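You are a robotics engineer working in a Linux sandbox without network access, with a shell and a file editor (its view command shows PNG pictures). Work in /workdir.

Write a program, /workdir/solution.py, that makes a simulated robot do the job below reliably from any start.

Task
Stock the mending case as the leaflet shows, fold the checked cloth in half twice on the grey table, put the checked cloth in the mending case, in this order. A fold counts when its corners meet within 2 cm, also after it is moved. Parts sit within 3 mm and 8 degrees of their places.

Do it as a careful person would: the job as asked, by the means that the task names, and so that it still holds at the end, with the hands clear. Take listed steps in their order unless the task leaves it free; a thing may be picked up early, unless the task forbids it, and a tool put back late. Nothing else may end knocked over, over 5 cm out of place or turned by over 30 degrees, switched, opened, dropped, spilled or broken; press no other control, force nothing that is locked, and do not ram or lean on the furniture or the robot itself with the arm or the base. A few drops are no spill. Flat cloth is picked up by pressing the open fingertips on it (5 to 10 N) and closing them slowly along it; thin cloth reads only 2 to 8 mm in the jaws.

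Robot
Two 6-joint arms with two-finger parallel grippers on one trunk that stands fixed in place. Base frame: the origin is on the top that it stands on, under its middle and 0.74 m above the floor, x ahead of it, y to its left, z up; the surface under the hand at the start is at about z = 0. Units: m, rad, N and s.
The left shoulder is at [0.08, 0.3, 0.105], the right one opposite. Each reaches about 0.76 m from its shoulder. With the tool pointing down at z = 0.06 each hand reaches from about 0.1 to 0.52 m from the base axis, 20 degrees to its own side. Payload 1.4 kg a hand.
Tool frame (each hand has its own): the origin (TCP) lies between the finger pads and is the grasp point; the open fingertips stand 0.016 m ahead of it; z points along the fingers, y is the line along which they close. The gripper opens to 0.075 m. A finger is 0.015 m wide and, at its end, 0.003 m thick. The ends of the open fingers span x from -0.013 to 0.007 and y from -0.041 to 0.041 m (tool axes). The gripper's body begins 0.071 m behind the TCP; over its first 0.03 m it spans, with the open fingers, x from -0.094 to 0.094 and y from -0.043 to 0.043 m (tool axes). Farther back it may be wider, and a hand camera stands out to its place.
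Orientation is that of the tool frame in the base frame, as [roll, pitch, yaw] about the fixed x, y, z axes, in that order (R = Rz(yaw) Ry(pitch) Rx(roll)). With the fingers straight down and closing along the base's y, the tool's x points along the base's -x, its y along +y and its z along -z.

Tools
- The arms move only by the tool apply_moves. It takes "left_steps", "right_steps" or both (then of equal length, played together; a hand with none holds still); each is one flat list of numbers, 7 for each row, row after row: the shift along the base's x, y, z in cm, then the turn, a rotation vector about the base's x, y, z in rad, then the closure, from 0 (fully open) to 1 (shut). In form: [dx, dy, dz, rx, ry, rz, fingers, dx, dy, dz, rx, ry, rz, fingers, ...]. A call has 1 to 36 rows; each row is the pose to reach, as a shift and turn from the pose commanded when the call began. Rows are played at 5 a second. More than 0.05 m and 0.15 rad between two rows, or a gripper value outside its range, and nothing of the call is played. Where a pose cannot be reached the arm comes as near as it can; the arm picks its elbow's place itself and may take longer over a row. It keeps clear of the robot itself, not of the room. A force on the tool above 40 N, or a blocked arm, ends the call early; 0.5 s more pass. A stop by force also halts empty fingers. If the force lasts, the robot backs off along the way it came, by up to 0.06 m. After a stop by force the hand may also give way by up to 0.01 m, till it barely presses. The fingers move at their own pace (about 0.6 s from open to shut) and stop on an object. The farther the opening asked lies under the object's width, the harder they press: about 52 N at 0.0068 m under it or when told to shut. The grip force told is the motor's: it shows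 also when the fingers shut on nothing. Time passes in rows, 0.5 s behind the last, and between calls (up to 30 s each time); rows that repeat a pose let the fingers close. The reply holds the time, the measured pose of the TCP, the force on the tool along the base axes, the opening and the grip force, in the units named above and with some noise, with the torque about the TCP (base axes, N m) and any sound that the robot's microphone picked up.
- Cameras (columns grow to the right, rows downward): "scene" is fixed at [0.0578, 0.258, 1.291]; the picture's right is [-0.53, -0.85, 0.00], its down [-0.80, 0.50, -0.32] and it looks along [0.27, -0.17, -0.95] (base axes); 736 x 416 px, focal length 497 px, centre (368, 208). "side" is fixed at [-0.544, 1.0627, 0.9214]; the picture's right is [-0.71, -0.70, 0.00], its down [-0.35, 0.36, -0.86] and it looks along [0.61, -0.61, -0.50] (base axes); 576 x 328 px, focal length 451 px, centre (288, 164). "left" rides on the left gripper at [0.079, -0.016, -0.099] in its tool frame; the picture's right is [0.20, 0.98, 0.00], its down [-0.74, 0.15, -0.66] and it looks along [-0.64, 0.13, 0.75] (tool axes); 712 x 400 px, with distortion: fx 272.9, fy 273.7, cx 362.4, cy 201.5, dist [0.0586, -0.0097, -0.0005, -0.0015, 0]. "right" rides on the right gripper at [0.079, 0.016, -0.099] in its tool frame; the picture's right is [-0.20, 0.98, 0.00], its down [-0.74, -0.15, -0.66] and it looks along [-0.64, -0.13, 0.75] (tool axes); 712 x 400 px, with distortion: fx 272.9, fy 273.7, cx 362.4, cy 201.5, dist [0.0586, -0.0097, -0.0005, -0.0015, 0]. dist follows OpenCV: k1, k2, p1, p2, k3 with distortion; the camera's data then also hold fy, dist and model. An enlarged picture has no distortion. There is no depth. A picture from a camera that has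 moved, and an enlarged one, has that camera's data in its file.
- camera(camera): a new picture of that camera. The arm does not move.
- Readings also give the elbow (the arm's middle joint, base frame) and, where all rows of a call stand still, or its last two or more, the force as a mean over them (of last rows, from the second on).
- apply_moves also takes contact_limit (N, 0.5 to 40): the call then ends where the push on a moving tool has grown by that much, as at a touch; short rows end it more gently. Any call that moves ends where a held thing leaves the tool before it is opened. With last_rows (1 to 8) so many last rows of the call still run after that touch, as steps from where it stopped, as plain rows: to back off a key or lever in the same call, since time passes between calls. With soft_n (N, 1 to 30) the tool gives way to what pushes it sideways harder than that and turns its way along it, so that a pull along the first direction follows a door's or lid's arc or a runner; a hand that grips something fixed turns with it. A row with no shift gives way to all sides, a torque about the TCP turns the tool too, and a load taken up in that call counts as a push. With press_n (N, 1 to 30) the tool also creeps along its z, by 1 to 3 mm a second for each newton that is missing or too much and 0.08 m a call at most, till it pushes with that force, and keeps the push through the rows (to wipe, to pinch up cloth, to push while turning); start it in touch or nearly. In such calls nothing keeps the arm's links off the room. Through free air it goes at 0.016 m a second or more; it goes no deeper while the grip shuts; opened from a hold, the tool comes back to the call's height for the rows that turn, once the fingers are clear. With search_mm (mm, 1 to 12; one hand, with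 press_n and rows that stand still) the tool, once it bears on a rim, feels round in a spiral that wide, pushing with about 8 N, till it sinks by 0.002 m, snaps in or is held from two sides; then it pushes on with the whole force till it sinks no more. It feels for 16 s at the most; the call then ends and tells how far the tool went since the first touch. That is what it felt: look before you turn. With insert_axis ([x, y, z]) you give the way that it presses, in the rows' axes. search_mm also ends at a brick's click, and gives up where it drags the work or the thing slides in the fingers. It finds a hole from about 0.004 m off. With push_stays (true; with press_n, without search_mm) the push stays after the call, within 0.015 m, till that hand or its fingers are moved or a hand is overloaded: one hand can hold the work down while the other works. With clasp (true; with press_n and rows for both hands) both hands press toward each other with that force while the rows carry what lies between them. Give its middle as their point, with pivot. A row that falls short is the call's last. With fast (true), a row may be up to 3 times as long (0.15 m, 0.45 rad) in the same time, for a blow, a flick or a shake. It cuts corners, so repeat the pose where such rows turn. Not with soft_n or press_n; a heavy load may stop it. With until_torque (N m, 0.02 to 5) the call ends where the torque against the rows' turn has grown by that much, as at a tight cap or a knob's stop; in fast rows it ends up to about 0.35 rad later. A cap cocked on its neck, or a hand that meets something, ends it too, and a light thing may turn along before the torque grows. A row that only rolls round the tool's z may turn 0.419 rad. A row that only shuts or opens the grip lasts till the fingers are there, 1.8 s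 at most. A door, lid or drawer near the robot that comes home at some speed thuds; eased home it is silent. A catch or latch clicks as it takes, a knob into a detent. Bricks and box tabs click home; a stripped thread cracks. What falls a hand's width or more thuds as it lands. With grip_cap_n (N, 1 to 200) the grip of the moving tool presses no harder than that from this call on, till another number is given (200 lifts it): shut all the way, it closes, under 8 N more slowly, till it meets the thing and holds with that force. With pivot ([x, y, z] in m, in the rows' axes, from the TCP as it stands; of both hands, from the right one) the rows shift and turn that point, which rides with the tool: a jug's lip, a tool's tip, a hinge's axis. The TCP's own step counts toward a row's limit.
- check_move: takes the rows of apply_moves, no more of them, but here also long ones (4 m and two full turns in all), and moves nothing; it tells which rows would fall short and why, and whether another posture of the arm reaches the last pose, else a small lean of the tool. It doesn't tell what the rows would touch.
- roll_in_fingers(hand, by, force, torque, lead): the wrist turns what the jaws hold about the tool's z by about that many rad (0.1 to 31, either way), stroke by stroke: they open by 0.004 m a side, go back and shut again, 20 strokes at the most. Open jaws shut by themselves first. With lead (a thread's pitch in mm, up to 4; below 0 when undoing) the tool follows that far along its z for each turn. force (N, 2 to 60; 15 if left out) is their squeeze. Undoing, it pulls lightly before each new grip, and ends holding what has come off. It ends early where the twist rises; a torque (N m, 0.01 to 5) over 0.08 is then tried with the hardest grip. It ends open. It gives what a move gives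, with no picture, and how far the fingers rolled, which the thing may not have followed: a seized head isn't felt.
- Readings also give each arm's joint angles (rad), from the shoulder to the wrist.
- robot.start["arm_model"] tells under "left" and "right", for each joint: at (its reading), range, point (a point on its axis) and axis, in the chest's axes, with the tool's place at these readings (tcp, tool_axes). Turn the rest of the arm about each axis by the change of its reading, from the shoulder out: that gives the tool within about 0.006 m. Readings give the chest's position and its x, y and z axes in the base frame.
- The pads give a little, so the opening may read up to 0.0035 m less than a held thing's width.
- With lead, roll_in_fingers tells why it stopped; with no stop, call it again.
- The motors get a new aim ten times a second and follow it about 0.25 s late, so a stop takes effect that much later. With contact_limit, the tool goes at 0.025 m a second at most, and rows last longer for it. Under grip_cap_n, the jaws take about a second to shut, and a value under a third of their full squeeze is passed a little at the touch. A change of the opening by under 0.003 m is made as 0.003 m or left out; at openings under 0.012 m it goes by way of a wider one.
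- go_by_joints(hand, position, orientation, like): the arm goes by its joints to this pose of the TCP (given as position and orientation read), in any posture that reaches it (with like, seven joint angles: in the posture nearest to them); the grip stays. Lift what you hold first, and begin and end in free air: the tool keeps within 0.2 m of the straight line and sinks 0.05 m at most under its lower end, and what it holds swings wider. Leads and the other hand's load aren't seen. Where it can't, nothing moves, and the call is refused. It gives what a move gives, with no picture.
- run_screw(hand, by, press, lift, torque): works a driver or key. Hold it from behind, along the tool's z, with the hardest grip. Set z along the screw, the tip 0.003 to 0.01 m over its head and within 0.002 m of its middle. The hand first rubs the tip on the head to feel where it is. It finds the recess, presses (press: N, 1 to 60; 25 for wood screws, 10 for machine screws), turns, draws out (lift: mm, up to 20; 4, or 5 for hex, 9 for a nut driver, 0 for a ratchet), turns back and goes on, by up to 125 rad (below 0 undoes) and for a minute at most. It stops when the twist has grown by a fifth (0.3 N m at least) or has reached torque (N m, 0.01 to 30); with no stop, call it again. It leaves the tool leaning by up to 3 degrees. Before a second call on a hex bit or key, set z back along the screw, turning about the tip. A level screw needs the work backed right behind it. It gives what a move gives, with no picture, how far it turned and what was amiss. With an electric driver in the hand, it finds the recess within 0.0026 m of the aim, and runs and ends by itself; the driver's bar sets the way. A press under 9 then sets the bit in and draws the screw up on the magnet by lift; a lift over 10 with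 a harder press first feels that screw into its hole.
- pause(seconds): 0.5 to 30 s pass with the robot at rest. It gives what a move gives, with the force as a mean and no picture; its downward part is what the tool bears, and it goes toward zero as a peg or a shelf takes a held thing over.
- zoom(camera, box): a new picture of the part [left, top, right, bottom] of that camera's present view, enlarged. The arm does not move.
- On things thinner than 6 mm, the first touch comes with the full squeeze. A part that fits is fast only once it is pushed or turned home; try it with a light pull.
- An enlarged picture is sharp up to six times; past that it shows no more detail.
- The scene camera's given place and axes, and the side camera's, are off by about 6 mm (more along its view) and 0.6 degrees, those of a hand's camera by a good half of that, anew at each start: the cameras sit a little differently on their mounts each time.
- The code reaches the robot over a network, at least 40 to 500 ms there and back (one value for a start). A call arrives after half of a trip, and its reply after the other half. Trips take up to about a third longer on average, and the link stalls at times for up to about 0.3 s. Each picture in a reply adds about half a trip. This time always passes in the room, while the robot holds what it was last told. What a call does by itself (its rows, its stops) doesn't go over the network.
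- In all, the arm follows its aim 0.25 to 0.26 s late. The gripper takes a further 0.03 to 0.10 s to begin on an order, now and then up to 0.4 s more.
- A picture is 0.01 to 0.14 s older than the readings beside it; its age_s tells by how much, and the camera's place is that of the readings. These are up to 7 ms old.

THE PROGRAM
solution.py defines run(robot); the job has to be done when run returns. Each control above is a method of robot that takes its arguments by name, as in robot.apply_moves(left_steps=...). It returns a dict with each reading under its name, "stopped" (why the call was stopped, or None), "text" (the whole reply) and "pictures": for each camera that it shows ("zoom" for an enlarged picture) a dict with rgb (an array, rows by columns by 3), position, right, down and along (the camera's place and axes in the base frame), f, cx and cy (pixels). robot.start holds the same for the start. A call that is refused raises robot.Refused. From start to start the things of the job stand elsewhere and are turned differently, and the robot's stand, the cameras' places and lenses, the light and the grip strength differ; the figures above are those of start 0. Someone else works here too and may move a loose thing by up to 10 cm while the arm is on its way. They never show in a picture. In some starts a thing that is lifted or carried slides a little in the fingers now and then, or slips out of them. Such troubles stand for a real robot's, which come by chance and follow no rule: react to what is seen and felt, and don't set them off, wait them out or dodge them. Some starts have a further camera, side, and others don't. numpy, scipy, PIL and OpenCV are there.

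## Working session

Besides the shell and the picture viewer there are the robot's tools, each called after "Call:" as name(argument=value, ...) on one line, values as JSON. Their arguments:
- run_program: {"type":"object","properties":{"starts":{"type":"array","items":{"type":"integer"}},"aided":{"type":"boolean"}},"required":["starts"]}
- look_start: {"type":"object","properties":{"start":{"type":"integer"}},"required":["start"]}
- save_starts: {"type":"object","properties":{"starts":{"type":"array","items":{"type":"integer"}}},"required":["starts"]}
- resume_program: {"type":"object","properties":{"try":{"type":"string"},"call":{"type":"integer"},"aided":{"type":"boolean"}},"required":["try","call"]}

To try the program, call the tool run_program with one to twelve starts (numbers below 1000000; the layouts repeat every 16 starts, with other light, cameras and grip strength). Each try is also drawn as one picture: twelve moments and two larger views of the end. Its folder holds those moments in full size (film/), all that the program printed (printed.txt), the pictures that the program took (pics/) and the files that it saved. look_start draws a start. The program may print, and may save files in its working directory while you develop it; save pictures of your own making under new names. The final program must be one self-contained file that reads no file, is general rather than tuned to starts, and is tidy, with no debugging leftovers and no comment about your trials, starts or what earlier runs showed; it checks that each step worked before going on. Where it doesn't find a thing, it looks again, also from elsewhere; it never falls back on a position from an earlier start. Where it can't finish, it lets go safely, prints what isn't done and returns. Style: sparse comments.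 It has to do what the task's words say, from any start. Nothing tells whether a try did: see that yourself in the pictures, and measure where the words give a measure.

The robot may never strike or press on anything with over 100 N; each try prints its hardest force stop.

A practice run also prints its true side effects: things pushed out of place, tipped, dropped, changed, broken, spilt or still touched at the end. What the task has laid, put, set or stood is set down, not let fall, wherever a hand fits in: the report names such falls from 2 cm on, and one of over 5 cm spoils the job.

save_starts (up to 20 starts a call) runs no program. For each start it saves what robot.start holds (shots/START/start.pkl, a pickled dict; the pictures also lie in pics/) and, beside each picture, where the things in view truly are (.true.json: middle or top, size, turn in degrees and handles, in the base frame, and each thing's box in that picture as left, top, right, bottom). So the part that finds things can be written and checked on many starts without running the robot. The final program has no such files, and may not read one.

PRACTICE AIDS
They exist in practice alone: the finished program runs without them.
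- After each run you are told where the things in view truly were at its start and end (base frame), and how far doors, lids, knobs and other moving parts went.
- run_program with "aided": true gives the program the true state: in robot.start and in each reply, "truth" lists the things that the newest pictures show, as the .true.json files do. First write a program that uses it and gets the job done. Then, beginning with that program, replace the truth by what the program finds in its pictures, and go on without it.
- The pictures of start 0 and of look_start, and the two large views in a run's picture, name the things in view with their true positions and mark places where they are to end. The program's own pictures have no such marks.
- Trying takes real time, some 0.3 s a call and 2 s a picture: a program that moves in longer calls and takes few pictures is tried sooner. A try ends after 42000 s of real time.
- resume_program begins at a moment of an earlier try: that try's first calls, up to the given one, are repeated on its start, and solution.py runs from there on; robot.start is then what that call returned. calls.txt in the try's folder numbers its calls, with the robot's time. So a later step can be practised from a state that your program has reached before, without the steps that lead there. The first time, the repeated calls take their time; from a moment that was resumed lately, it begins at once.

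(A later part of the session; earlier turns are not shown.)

View /workdir/v/a.png

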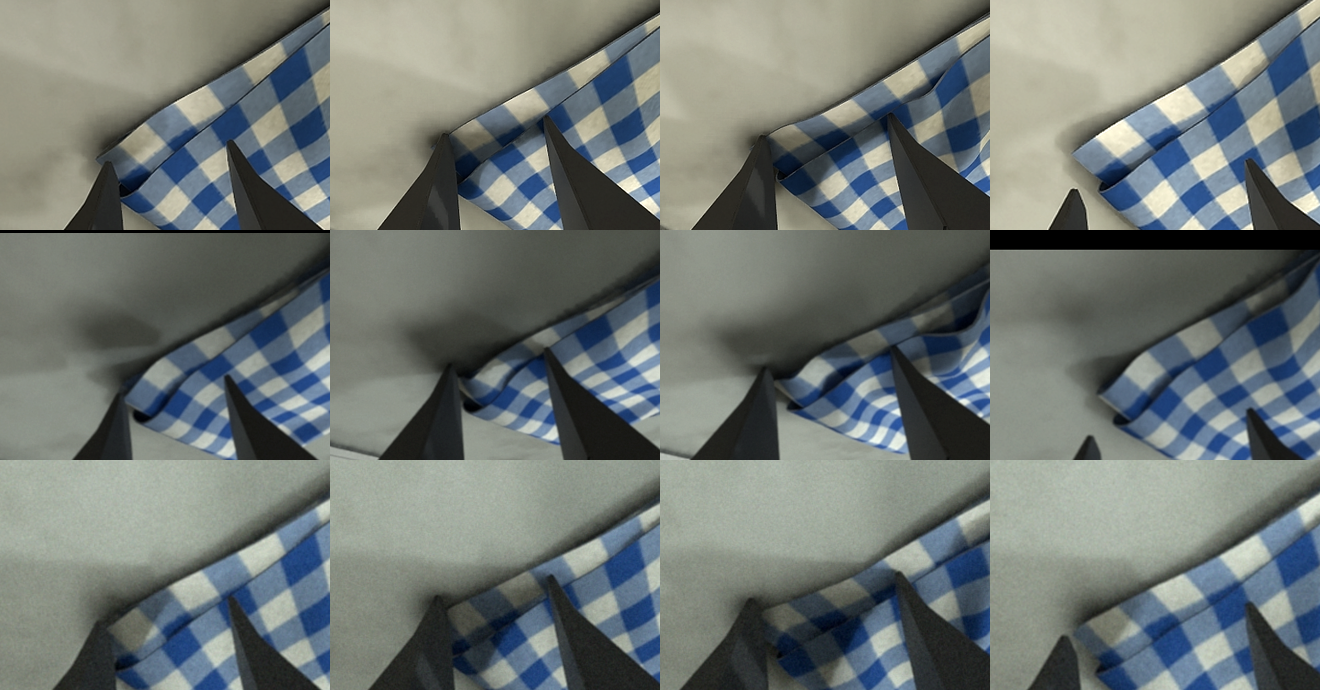

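```bash
cd /workdir && cat rb.py bx.py f5.py; cat x/c21.py; ls runs | tail -50 | tr '\n' ' '
```

```text
"""rb.py GLOB TAG main.py...: build with all matching states embedded; resume() picks by arm position"""
import sys,glob,subprocess,base64,zlib,re
fs=sorted(sum([glob.glob(f'runs/{g}/state_{sys.argv[2]}.pkl') for g in sys.argv[1].split(',')],[]))
open('x/_st.py','w').write('import base64,zlib\nSTATES=[zlib.decompress(base64.b64decode(s)) for s in '+repr([base64.b64encode(zlib.compress(open(f,'rb').read())) for f in fs])+']\n')
for f in fs:
    d=f.rsplit('/',1)[0]; tag=f.split('state_')[1][:-4]; log=open(d+'/log.txt').read()
    off=int(open(d+'/calls.txt').read().strip().split('\n')[-1].split()[0])-int(re.findall(r'^(\d+) \d+s',log,re.M)[-1])
    print(f"{d[5:]}:{tag}:{int(re.findall(r'(\d+) \d+s +STATE '+tag+chr(10),log)[-1])+off}",end=' ',flush=True)
subprocess.run(['python3','build.py','x/_st.py']+sys.argv[3:])
"""bx.py main.py... : build with start ids and saved calibrations"""
import sys,glob,pickle,subprocess,base64,zlib
ids={}
for f in glob.glob('shots/*/start.pkl'):
    p=pickle.load(open(f,'rb'))['pictures']['scene']; ids[round(p['f']+1000*p['position'][0]+777*p['position'][2],2)]=int(f.split('/')[1])
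rigs={int(f.split('/')[1][:-4]):base64.b64encode(zlib.compress(open(f,'rb').read())) for f in glob.glob('rigs/*.pkl')}
open('x/_ids.py','w').write(f'''import base64,zlib
IDS={ids!r}
RIGS={rigs!r}
def start_id(robot):
    p=robot.start['pictures']['scene']; return IDS.get(round(p['f']+1000*p['position'][0]+777*p['position'][2],2))
def ready(robot):
    n=start_id(robot)
    if n in RIGS:
        rig=load_state(zlib.decompress(base64.b64decode(RIGS[n]))); rig.robot=robot; rig.reading=robot.start
        for a in rig.arms: a.take_reading(); a.aim=a.read_pose; a.opening=OPEN; a.retake_aim()
    else:
        rig=Rig(robot); learn_room(rig); save_state(rig,rig,'rig')
    return n,rig
''')
subprocess.run(['python3','build.py','x/_ids.py']+sys.argv[1:])
import sys,os,re,numpy as np
R=[]
vec=lambda ws:np.array([[float(x) for x in w.split(',')] for w in ws if w!='|'])
for r in sorted(os.listdir('runs')):
    if not re.match(sys.argv[1],r) or not os.path.exists(f'runs/{r}/log.txt'): continue
    P=S=g=None
    for l in open(f'runs/{r}/log.txt'):
        w=l.split()[2:]
        if w[:2]==['now','pressed']: P=vec(w[2:])
        if w[:2]==['now','shut']: S=vec(w[2:])
        if w[:1]==['GAP'] and len(w)>2: g=w[2]
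        if w[:1]==['cloth'] and '@' in l and P is not None and S is not None:
            m=re.search(r'@\S+ 3:(\S+) 2:(\S+) 1:(\S+) \| max (\d+)',l); d=vec(m.groups()[:3])
            if np.linalg.norm(P[0]-P[5])>80: break
            f=lambda v:','.join('%d'%x for x in v)
            R.append(((P[5]-P[0])[1],f"{r[:3]}/{r[9:]:3} in {f((P[5]-P[[0,3]])[:,1])} dp {f((P[[0,3]]-P[5])[:,0]+20)} g{g} shut0 {f((S[0]-S[5])[[0,2]])} 3 {f((S[3]-S[5])[[0,2]])} -> z {-d[2,2]:.0f},{d[0,2]-d[2,2]:.0f} sp {f(d[0,:2])} M{m[4]}")); break
for _,t in sorted(R): print(t)

def truth_now(rig, tag):
    rig.call('camera', camera='scene'); C = true_corners(rig); R = (C - C[1:3].mean(0)) * 1000
    dev('G', tag, *[f'{i}:{R[i,0]:.0f},{R[i,1]:.0f},{R[i,2]:.0f}' for i in (0, 3, 1)], 'M%.0f' % (norm(C[:, None] - C).max() * 1000)); return C

def knead(arm, point, way, stops, force=9):
    """stops: (front, back) fingertip places along way"""
    yaw = heading(np.cross(Z, way)); yaw += PI * (np.cos(yaw - heading(arm.outward(point))) < 0)
    tool = lambda a, b, h: arm.leaning([at_tip(point + (a + b) / 2 * way + h * Z, hand_down(yaw))])[0]
    a, b = stops[0]; arm.set_opening(a - b); arm.travel(tool(a, b, .045)); arm.settle(tool(a, b, .028))
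    rows = [(a, b, h, f) for h, f in ((.02, 0), (.012, 0), (.006, 0), (.004, .4), (.004, .8), (.004, 1), (.004, 1))]
    for s, e in zip(stops, stops[1:]): rows += [(*p, .004, 1) for p in [*np.linspace(s, e, 5)[1:], e, e]]
    a, b = stops[-1]; rows += [(a, b, h, f) for h, f in ((.004, .5), (.005, 0), (.012, 0), (.025, 0), (.045, 0))]
    while rows:
        try: arm.follow([arm.pressing(tool(a, b, h), f * force) for a, b, h, f in rows], [a - b for a, b, _, _ in rows]); rows = []
        except Stopped as s: dev('STOP', s); arm.retake_aim(); arm.withdraw(); rows = []
    arm.look()

def run(robot):
  try:
    n,rig=ready(robot); T.update(now=1,room=1); T.update(VAR.get(n,{})); dev('VAR',VAR.get(n)); virtual_parts(rig); f=Folder(rig)
    f.persist(f.fold_twice); arm = rig.left
    C = truth_now(rig, 'start')
    for k in range(3):
        err = flat(C[1:3].mean(0) - C[0]); d = min(norm(err), .016)
        if norm(err) < .005: break
        way = unit(err); point = rig.room.grounded(C[0] + [.02, .02, 0] + .03 * abs(way))
        knead(arm, point - d / 2 * way, way, [(.03, -.03), (.03, d - .03), (.03 + d, d - .03)])
        C = truth_now(rig, 'inch %.0f,%.0f' % tuple(d * way[:2] * 1000)); f.survey()
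    way = -rot(T['angle'] * Z) @ X
    for k in range(2):
        point = rig.room.grounded(C[0] + (.01 * Y if T['angle'] < .1 else 0)); o, s, q = T['outer'], T['span'], T['close']
        knead(arm, point, way, [(-o, -o - s), (-o - q * s, -o - s), (-o - .003, -o - s)])
        C = truth_now(rig, 'crimp'); f.survey()
  except Exception as e: dev('CRASH',repr(e),[(x.name,x.lineno) for x in traceback.extract_tb(e.__traceback__)])
145_start61 145_start77 145_start9 145_start93 146_start0 146_start109 146_start125 146_start13 146_start2 146_start29 146_start45 146_start6 146_start61 146_start77 146_start9 146_start93 147_start0 147_start109 147_start125 147_start13 147_start2 147_start29 147_start45 147_start6 147_start61 147_start77 147_start9 147_start93 148_start0 148_start109 148_start125 148_start13 148_start2 148_start29 148_start45 148_start6 148_start61 148_start77 148_start9 148_start93 149_start0 149_start125 149_start13 149_start2 149_start29 149_start45 149_start6 149_start61 149_start9 149_start93 
```

```bash
cd /workdir && cat > f9.py <<'E'
"""f9.py REGEX: outcome at STATE fold2, relative to the mean of corners 1 and 2"""
import sys,os,re,numpy as np
for r in sorted(os.listdir('runs')):
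    if not re.match(sys.argv[1],r) or not os.path.exists(f'runs/{r}/log.txt'): continue
    t=open(f'runs/{r}/log.txt').read()
    if 'STATE fold2' not in t: continue
    m=re.findall(r'@\S+ 3:(\S+) 2:(\S+) 1:(\S+) \| max (\d+)',t[:t.index('STATE fold2')])
    if not m: print(r,'none'); continue
    m=m[-1]; d=np.array([[0,0,0]]+[[float(x) for x in w.split(',')] for w in m[:3]]); d-=d[2:].mean(0)
    f=lambda v:','.join('%d'%round(x) for x in v)
    if int(m[3])>=int(sys.argv[2]): print(f"{r[:3]}/{r[9:]:3} 0:{f(d[0])} 3:{f(d[1])} 12:{f((d[3]-d[2])[:2])} M{m[3]}")
E
python3 f9.py '14[2-9]' 0 | awk '{m=substr($5,2); n++; if(m<20)k++} END{print n,k}'; python3 f9.py '14[2-9]' 19
```

```text
88 52
142/32  0:7,-7,4 3:-9,8,6 12:6,-2 M22
142/33  0:-11,7,10 3:-5,-3,8 12:8,0 M19
142/34  0:-24,14,17 3:-4,-1,9 12:5,-2 M35
142/35  0:0,14,6 3:12,0,12 12:7,3 M20
142/38  0:0,10,23 3:-2,0,10 12:6,-1 M25
143/125 0:3,17,34 3:-7,30,20 12:10,0 M38
143/13  0:12,-4,9 3:6,2,6 12:7,-5 M19
143/6   0:31,-4,12 3:-6,0,10 12:6,-3 M37
143/61  0:20,-5,12 3:7,0,10 12:4,-2 M25
143/9   0:23,7,12 3:-4,0,18 12:4,2 M28
144/13  0:-11,-6,9 3:2,-10,9 12:14,-13 M21
144/29  0:12,7,11 3:14,-4,8 12:10,-6 M21
144/45  0:16,-28,13 3:18,-30,0 12:15,-53 M62
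144/61  0:16,-11,11 3:11,-10,3 12:14,-16 M31
144/77  0:-4,-7,14 3:6,-10,6 12:11,-10 M19
144/93  0:18,-28,8 3:28,-30,2 12:13,-59 M68
145/0   0:33,0,15 3:-4,2,6 12:8,-5 M39
145/6   0:12,-6,15 3:8,0,15 12:7,-5 M22
146/109 0:-10,6,14 3:-14,2,4 12:9,4 M20
146/13  0:-4,6,10 3:-22,4,2 12:11,0 M28
146/6   0:8,-10,6 3:16,-9,3 12:11,-8 M24
146/61  0:14,-6,10 3:-2,2,8 12:3,-1 M19
147/0   0:4,-14,9 3:-5,-8,7 12:8,-3 M20
147/109 0:-5,8,10 3:-9,12,8 12:6,-1 M19
147/125 0:10,12,10 3:-6,10,10 12:7,2 M21
147/13  0:16,-8,8 3:9,-14,8 12:6,-1 M22
147/2   0:20,-16,7 3:2,-12,6 12:7,-3 M30
147/29  0:10,-10,10 3:2,-12,10 12:7,-1 M19
147/45  0:11,-13,15 3:4,-16,7 12:8,-4 M25
147/6   0:2,-16,5 3:-4,-18,2 12:7,-4 M20
147/61  0:19,-18,7 3:0,-11,6 12:6,-4 M30
147/77  0:14,18,9 3:-6,16,16 12:17,7 M32
147/9   0:0,-8,10 3:6,-10,11 12:11,-3 M20
148/0   0:6,10,8 3:-4,-6,14 12:5,3 M19
148/125 0:-4,16,8 3:-4,4,14 12:10,4 M19
148/13  0:12,-1,14 3:-7,8,8 12:2,4 M21
148/2   0:16,20,8 3:8,10,15 12:3,2 M28
148/6   0:12,0,11 3:11,-4,11 12:10,-4 M20
148/93  0:16,2,19 3:12,10,14 12:3,7 M26
149/0   0:14,-6,8 3:-16,2,7 12:-5,11 M30
149/125 0:12,13,8 3:0,-2,14 12:4,6 M22
149_start13 none
149/9   0:-6,5,10 3:-10,5,14 12:7,2 M20
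149/93  0:-6,14,16 3:-2,0,20 12:3,9 M24
```

```bash
cd /workdir && cat > f10.py <<'E'
"""f10.py REGEX...: statistics of the fold-2 outcome per group"""
import sys,os,re,numpy as np
for g in sys.argv[1:]:
  R=[]
  for r in sorted(os.listdir('runs')):
    if not re.match(g,r) or not os.path.exists(f'runs/{r}/log.txt'): continue
    t=open(f'runs/{r}/log.txt').read()
    if 'STATE fold2' not in t: continue
    m=re.findall(r'@\S+ 3:(\S+) 2:(\S+) 1:(\S+) \| max (\d+)',t[:t.index('STATE fold2')])
    if not m: continue
    m=m[-1]; d=np.array([[0,0,0]]+[[float(x) for x in w.split(',')] for w in m[:3]]); d-=d[2:].mean(0)
    R.append([*d[0],*d[1],*(d[0]-d[1])[:2],*(d[3]-d[2])[:2],int(m[3])])
  R=np.array(R); print(g,len(R),'ok',(R[:,-1]<20).sum(),' '.join(f'{n} {np.median(c):.0f}±{c.std():.0f}' for n,c in zip('0x 0y 0z 3x 3y 3z sx sy 12x 12y M'.split(),R.T)))
E
python3 f10.py 142 143 145 146 148 149 '14[2356]' '14[89]'; grep -n "def \|^class " src/5_robot.py | cut -c1-130
```

```text
142 12 ok 8 0x -0±8 0y 2±7 0z 9±5 3x -2±7 3y 0±4 3z 9±3 sx -1±10 sy 2±9 12x 6±2 12y -1±2 M 17±7
143 12 ok 8 0x 5±11 0y -0±8 0z 12±7 3x -3±6 3y 0±9 3z 10±4 sx 4±12 sy -1±6 12x 6±2 12y -2±3 M 18±9
145 12 ok 10 0x 2±10 0y -0±5 0z 10±3 3x -2±4 3y -2±2 3z 8±3 sx 4±10 sy -0±5 12x 6±2 12y -0±3 M 14±8
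146 12 ok 9 0x 3±7 0y 1±5 0z 10±2 3x -2±10 3y -2±4 3z 9±3 sx 4±8 sy 1±4 12x 8±3 12y -1±3 M 16±4
148 12 ok 8 0x 7±5 0y -0±8 0z 10±3 3x -1±6 3y -3±6 3z 11±2 sx 8±5 sy 2±7 12x 4±3 12y 4±3 M 18±4
149 9 ok 5 0x 4±7 0y 6±8 0z 10±2 3x -6±5 3y 2±3 3z 9±5 sx 6±9 sy 2±8 12x 4±4 12y 4±4 M 18±5
14[2356] 48 ok 35 0x 2±10 0y 0±7 0z 10±5 3x -2±7 3y -0±6 3z 9±3 sx 3±11 sy 1±6 12x 7±2 12y -1±3 M 16±7
14[89] 21 ok 13 0x 6±7 0y 2±8 0z 10±3 3x -2±7 3y -0±5 3z 10±4 sx 8±7 sy 2±8 12x 4±4 12y 4±4 M 18±5
12:def picture_frame(picture):
17:def screened(points, eye, centres, radii):
24:class Camera:
25:    def __init__(self, rig, name):
32:    def pixels(self, local):
35:    def take(self, frame, screens, points=None):
48:class Arm:
51:    def __init__(self, rig, side):
62:    def read(self, key):
65:    def take_reading(self):
68:    def read_joints(self):
71:    def true_joints(self, read_pose):
76:    def joints(self):
80:    def tool(self):
84:    def goal(self):
88:    def gap(self):
92:    def other(self):
95:    def outward(self, point):
98:    def reaches(self, tools, margin=.015):
101:    def aim_for(self, tools):
105:    def look(self, points=None):
116:    def bulk(self, joints):
122:    def apart(self, joints, other_joints):
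126:    def clearance(self, tools, gap=None, held=None, without=None, alone=False):
148:    def sweep(self, stops):
159:    def raised(self, tool, height):
166:    def ways(self, start, end):
175:    def travel(self, end, margin=.014):
190:    def steps(self, aims, openings):
198:    def follow(self, tools, openings=None, **options):
201:    def glide(self, end, step=.015, **options):
204:    def withdraw(self, distance=.055):
210:    def quiver(self, tools, strengths):
215:    def settle(self, end, step=.015):
219:    def pressing(self, tool, force):
225:    def leaning(self, tools):
234:    def set_opening(self, opening, rows=2, **options):
239:    def retake_aim(self):
246:    def viewpoints(self, target, distances, count=400, margin=.02):
256:    def sees(self, tools, points):
262:    def effort(self, tools):
265:    def gets_to(self, tool):
276:    def go_to_any(self, tools):
280:    def stand_aside(self, points):
293:    def calibrate(self, sightings):
298:        def model(unknown):
301:        def misses(shares):
311:def strides(way, step, turn):
316:def paced(way):
327:class Rig:
330:    def __init__(self, robot):
336:    def call(self, control, **arguments):
349:    def allows(self, ways):
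359:    def play(self, plans, **options):
384:    def carry(self, ways, step=.012, opening=None):
393:    def look(self, points=None):
402:def varied(arm, tools, seen):
409:def calibrate_on_case(arm, centre):
434:def learn_room(rig):
438:    def find_furniture(view):
```

```bash
cd /workdir && sed -n '159,245p;262,292p;336,400p' src/5_robot.py
```

```text
    def raised(self, tool, height):
        """A reachable pose above the tool, leaning out or drawn in where it has to be."""
        outward = self.outward(place(tool))
        choices = np.array([nudged(tool, np.r_[height * Z - pull * outward, lean * np.cross(outward, Z)])
                            for pull in (0, .02, .05, .1) for lean in (0, .15, .3, .5, .8)])
        return next(iter(choices[self.reaches(choices, .03)]), tool)

    def ways(self, start, end):
        yield [start, end]
        for height in (.05, .07, .09, .11, .13, .16, .2):
            yield [start, *(self.raised(tool, max(height - tool[2, 3], 0)) for tool in (start, end)), end]
        ends = backward(self.root, np.array([start, end]))
        for spread in np.linspace(.1, .7, 120):
            first, last = forward(self.root, ends + self.rig.random.normal(0, spread, (2, 6)) * [1, 1, 1, 1, .3, 1])
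            yield [start, self.raised(first, .04), self.raised(last, .04), end]

    def travel(self, end, margin=.014):
        """Go to a pose through free air."""
        start = self.tool
        at_ends = self.clearance([start, end], held=self.held)
        at_ends = np.maximum(at_ends * (at_ends > -1), [-.06, -.01]) - .002
        for stops in self.ways(start, end):
            if (self.clearance(stops[1:], held=self.held) < min(0, *at_ends)).any():
                continue
            way = self.sweep(stops)
            gone = np.r_[0, np.cumsum(norm(np.diff(place(way), axis=0)))]
            needed = np.minimum(margin, np.minimum(at_ends[0] + .15 * gone, at_ends[1] + .15 * (gone[-1] - gone)))
            if (self.clearance(way, held=self.held) >= needed)[gone > .004].all() and self.rig.allows({self: paced(way)}):
                return self.follow(paced(way))
        raise Trouble(f'the {self.side} arm has no free way')

    def steps(self, aims, openings):
        turns = rotvec(aims @ inverse(self.aim))
        for last, turn in zip(turns, turns[1:]):
            if norm(turn - last) > PI:
                turn -= 2 * PI * unit(turn)
        rows = np.c_[100 * (place(aims) - place(self.aim)), turns, np.clip(1 - openings / OPEN, 0, 1)]
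        return {f'{self.side}_steps': rows.ravel().tolist()}

    def follow(self, tools, openings=None, **options):
        return self.rig.play({self: (tools, openings)}, **options)

    def glide(self, end, step=.015, **options):
        return self.follow(line(self.goal, end, step) + [end], **options)

    def withdraw(self, distance=.055):
        """Draw the hand back along its fingers, or lift it where that is out of reach."""
        end = backed(self.goal, distance)
        free = self.reaches(end, 0) and self.rig.allows({self: [end]})
        self.glide(end if free else self.raised(self.goal, distance), .01)

    def quiver(self, tools, strengths):
        """Follow the poses with a small shake of all joints, which cancels their friction."""
        shake = np.outer(strengths * (-1) ** np.arange(len(tools)), QUIVER)
        self.follow([*forward(self.root, backward(self.root, np.array(tools)) + shake), tools[-1], tools[-1]])

    def settle(self, end, step=.015):
        way = line(self.goal, end, step)
        self.quiver(way + [end] * 8, np.r_[np.zeros(len(way)), np.linspace(1.9, .5, 8)])

    def pressing(self, tool, force):
        """The pose to command so that the soft joints press the fingertips down with this force."""
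        joints = backward(self.root, tool)
        levers = (tip(forward(self.root, joints + 1e-4 * np.eye(6))) - tip(tool))[:, 2] / 1e-4
        return forward(self.root, joints - force * levers / STIFFNESS)

    def leaning(self, tools):
        """The poses, smoothly leant outward about the fingertips where they are out of reach."""
        leans, rows = np.arange(0, 1.2, .03), np.arange(len(tools))
        axes = np.cross(self.outward(tip(np.array(tools))), Z)
        needed = np.array([leans[self.reaches(swung(tool, np.outer(leans, axis)), .04).argmax()]
                           for tool, axis in zip(tools, axes)])
        needed = (needed - .05 * abs(rows[:, None] - rows)).max(1)
        return [swung(tool, lean * axis) for tool, lean, axis in zip(tools, needed, axes)]

    def set_opening(self, opening, rows=2, **options):
        start = min(self.gap, OPEN) if self.opening < self.gap - .002 else self.opening
        openings = np.r_[np.linspace(start, opening, rows + 1)[1:], opening, opening]
        return self.follow([self.goal] * len(openings), openings, **options)

    def retake_aim(self):
        """Command the present pose anew: pressing and stops leave the commanded one uncertain."""
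        self.aim, self.halted = self.read_pose, False
        with suppress(Trouble):
            self.rig.call('go_by_joints', hand=self.side, position=self.read('position').tolist(),
                          orientation=self.read('orientation').tolist(), like=self.read('joint angles').tolist())

    def effort(self, tools):
        return abs(backward(self.root, tools) - self.joints) @ [1, 1, .7, .5, .5, .3]

    def gets_to(self, tool):
        try:
            self.travel(tool)
        except Trouble:
            if self.halted:
                if self.held:
                    raise
                self.retake_aim()
            return False
        return True

    def go_to_any(self, tools):
        if not any(map(self.gets_to, tools[:8])):
            raise Trouble(f'the {self.side} arm cannot get there')

    def stand_aside(self, points):
        """Leave the scene camera's sight of the points, and the room above them."""
        joints = np.array([[swing, *posture, 0, 0] for swing in span(1.8, .15) for posture in
                           ((-.5, .15, -.6), (-.9, .35, -.45), (-.3, -.3, -.7), (.1, .1, -.9))])
        tools = np.concatenate([[self.tool], forward(self.root, joints)])
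        tools = tools[self.clearance(tools, held=self.held) > .03]
        eyes = place(self.rig.scene.frame), points.mean(0) + 9 * Z
        hidden = [sum(screened(points, eye, centres, radii + spare).mean() for eye, spare in zip(eyes, (.015, .08)))
                  for centres, radii in map(self.bulk, backward(self.root, tools))]
        tools = tools[np.argsort(np.array(hidden) + .002 * self.effort(tools))]
        if len(tools) and self.effort(tools[0]) > .01:
            self.go_to_any(tools)

    def call(self, control, **arguments):
        try:
            reply = getattr(self.robot, control)(**arguments)
        except self.robot.Refused as refusal:
            dev('REFUSED', control, str(refusal))  #D
            raise Trouble(f'the robot refused {control}: {refusal}') from None
        if 'right_position' in reply:
            self.reading = reply
            for arm in self.arms:
                arm.take_reading()
        note_call(self, control, arguments, reply)  #D
        return reply

    def allows(self, ways):
        """Whether the robot's own check passes the hands' lists of poses."""
        steps = {}
        for arm, tools in ways.items():
            tools = np.array(tools)[np.unique(np.linspace(0, len(tools) - 1, 30).astype(int))]
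            steps.update(arm.steps(arm.aim_for(tools), np.full(len(tools), arm.opening)))
        text = self.call('check_move', **steps)['text']
        dev('check', text[:200], level=2 if 'fall short' in text else 3)  #D
        return 'fall short' not in text

    def play(self, plans, **options):
        """Play poses and openings, given for each arm that moves."""
        ways = {arm: np.array([arm.goal, *tools]) for arm, (tools, _) in plans.items()}
        splits = 1 + np.max([strides(way, .045, .14) for way in ways.values()], 0).astype(int)
        rows, count = {}, splits.sum()
        for arm, (_, openings) in plans.items():
            tools = [tool for ends in zip(ways[arm], ways[arm][1:], splits) for tool in line(*ends[:2], 1, PI, ends[2])]
            if np.isnan(backward(arm.root, np.array(tools))).any():
                raise Trouble(f'the {arm.side} arm is too short')
            dev_room(arm, tools)  #D
            rows[arm] = arm.aim_for(tools), np.repeat(np.broadcast_to(arm.opening if openings is None else openings, len(splits)), splits)
        for some in np.array_split(np.arange(count), -(-count // 24)):
            steps = {}
            for arm, (aims, openings) in rows.items():
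                steps.update(arm.steps(aims[some], openings[some]))
            reply = self.call('apply_moves', **steps, **options)
            short, fault = 'out of reach' in reply['text'], None
            for arm, (aims, openings) in rows.items():
                arm.aim, arm.opening = aims[some[-1]], openings[some[-1]]
                if reply['stopped'] or short and norm(place(arm.aim) - place(arm.read_pose)) > .015:
                    arm.aim, arm.halted = arm.read_pose, True
                    fault = reply['stopped'] or f'the {arm.side} arm fell short'
            if fault:
                raise Stopped(fault)

    def carry(self, ways, step=.012, opening=None):
        """Move the hands in step through their lists of poses."""
        rows = {arm: [arm.goal] for arm in ways}
        for stops in zip(*ways.values()):
            count = max(len(line(rows[arm][-1], stop, step, .07)) for arm, stop in zip(ways, stops))
            for arm, stop in zip(ways, stops):
                rows[arm] += line(rows[arm][-1], stop, 1, PI, count)
        self.play({arm: (arm.leaning(tools[1:] + tools[-1:]), opening) for arm, tools in rows.items()})

    def look(self, points=None):
        """A view from the scene camera with the arms masked out."""
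        screens = [ring(centre, radius, 10)[0] for arm in self.arms for centres, radii in [arm.bulk(arm.joints)]
                   for centre, radius in zip(apply(inverse(self.scene.frame), centres), radii)]
        view, _ = self.scene.take(self.scene.frame, screens, points)
        keep(view, self.scene)  #D
        return view
```

```bash
cd /workdir && cat > e.py <<'E'
from ed import *
sub('7_cloth.py',"SHORT, SKEW, ALONG = .014, .019, .009","SHORT, SKEW, ALONG = .017, .019, .009")
sub('7_cloth.py',"2, (.028, .03), (.6, .55)","2, (.028, .029), (.6, .55)")
E
python3 e.py
cat > x/c26.py <<'E'

def trial(f, arm, outer, width, force, share):
    rig=f.rig; f.survey(); view,K=f.see_corner(X-Y); u,v=K[:3,1],K[:3,0]; R=np.array([-u,v,Z]).T
    def loc():
        rig.call('camera', camera='scene'); return true_corners(rig)
    L=loc(); inward=unit(v-u); corner=rig.room.grounded(L[0]); shift=flat(L[1:].mean(0)-L[0])
    if norm(shift)<.007: shift=.012*unit(u+v)
    yaw=heading(np.cross(inward,Z)); yaw+=PI*(np.cos(yaw-heading(arm.outward(corner)))<0)
    tool=lambda mid,h,s=0*Z: arm.leaning([at_tip(corner+s+mid*inward+h*Z,hand_down(yaw))])[0]
    mid=lambda gap: outer+width/2+(share-.5)*(width-gap)
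    arm.set_opening(width); arm.travel(tool(mid(width),.05)); arm.settle(tool(mid(width),.028))
    arm.follow([arm.pressing(tool(mid(width),h),s*force) for h,s in ((.02,0),(.012,0),(.006,0),(.004,.4),(.004,.8),(.004,1))])
    squeeze(rig,{arm:lambda gap:arm.pressing(tool(mid(gap),.004),force)},width); m=mid(.01)
    with suppress(Stopped): rig.carry({arm:[shifted(arm.tool,0*Z),tool(m,.02)]},.006)
    gap=arm.gap; A=loc(); arm.look()
    with suppress(Stopped): rig.carry({arm:[tool(m,.02,shift*1.2),tool(m,.01,shift*1.2)]},.006)
    arm.settle(tool(m,.009,shift)); arm.look()
    gaps=np.r_[.001,.001,np.linspace(.01,width+.004,6),width+.004]
    arm.follow([arm.pressing(tool(m+.005-max(g,.01)/2,.004,shift),min(2*i+2,4)) for i,g in enumerate(gaps)],gaps)
    rig.carry({arm:[shifted(arm.tool,h*Z) for h in (.006,.045)]},.008); E=loc(); arm.look()
    s=lambda v:','.join('%d'%round(x*1000) for x in v); rel=lambda P,i:(P[i]-P[[1,2]].mean(0))@R
    dev('H',f'ask {s((shift@R)[:2])} g{gap*1000:.1f} z{s(A[[0,3,2,1],2])}', *[f'| {s(rel(L,i))} > {s(rel(E,i))}' for i in (0,3)], '| 12',s(((E[1]-E[2])@R)[:2]),'b',s(((E-L)@R)[2,:2]), 'M%.0f>%.0f'%tuple(norm(P[:,None]-P).max()*1000 for P in (L,E)))

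def run(robot):
  try:
    n,rig=ready(robot); T.update(now=1); T.update(VAR.get(n,{})); dev('VAR',VAR.get(n)); virtual_parts(rig); f=Folder(rig)
    f.persist(f.fold_twice)
    for t in T['trials']:
        try: trial(f, rig.left, *t)
        except Trouble as e: dev('H', str(e)[:60]); f.recover()
    f.survey()
  except Exception as e: dev('CRASH',repr(e),[(x.name,x.lineno) for x in traceback.extract_tb(e.__traceback__)])
E
cat > x/var.py <<'E'
_S=[0,2,6,9,13,29,45,61,77,93,109,125]
_V=[(.006,.041,9,1),(.02,.034,6,.5),(.02,.034,9,1),(.035,.04,9,.5)]
VAR={n:dict(half=.167, trials=[_V[i%4]]*2) for i,n in enumerate(_S)}
E
python3 bx.py x/var.py x/c26.py; cat h1; grep -n "def mock\|truth" mock.py | head
```

```text
2615 lines
for r in runs/$1*; do echo "== ${r#runs/$1_} $(grep ' GAP' $r/log.txt | sed -n 2p | cut -d' ' -f5-) $(grep -m1 -o '03:.* max' $r/log.txt| cut -d' ' -f1,3)"; grep -E ' (H|CRASH|TROUBLE) ' $r/log.txt | cut -d' ' -f5- | cut -c1-150; done
```

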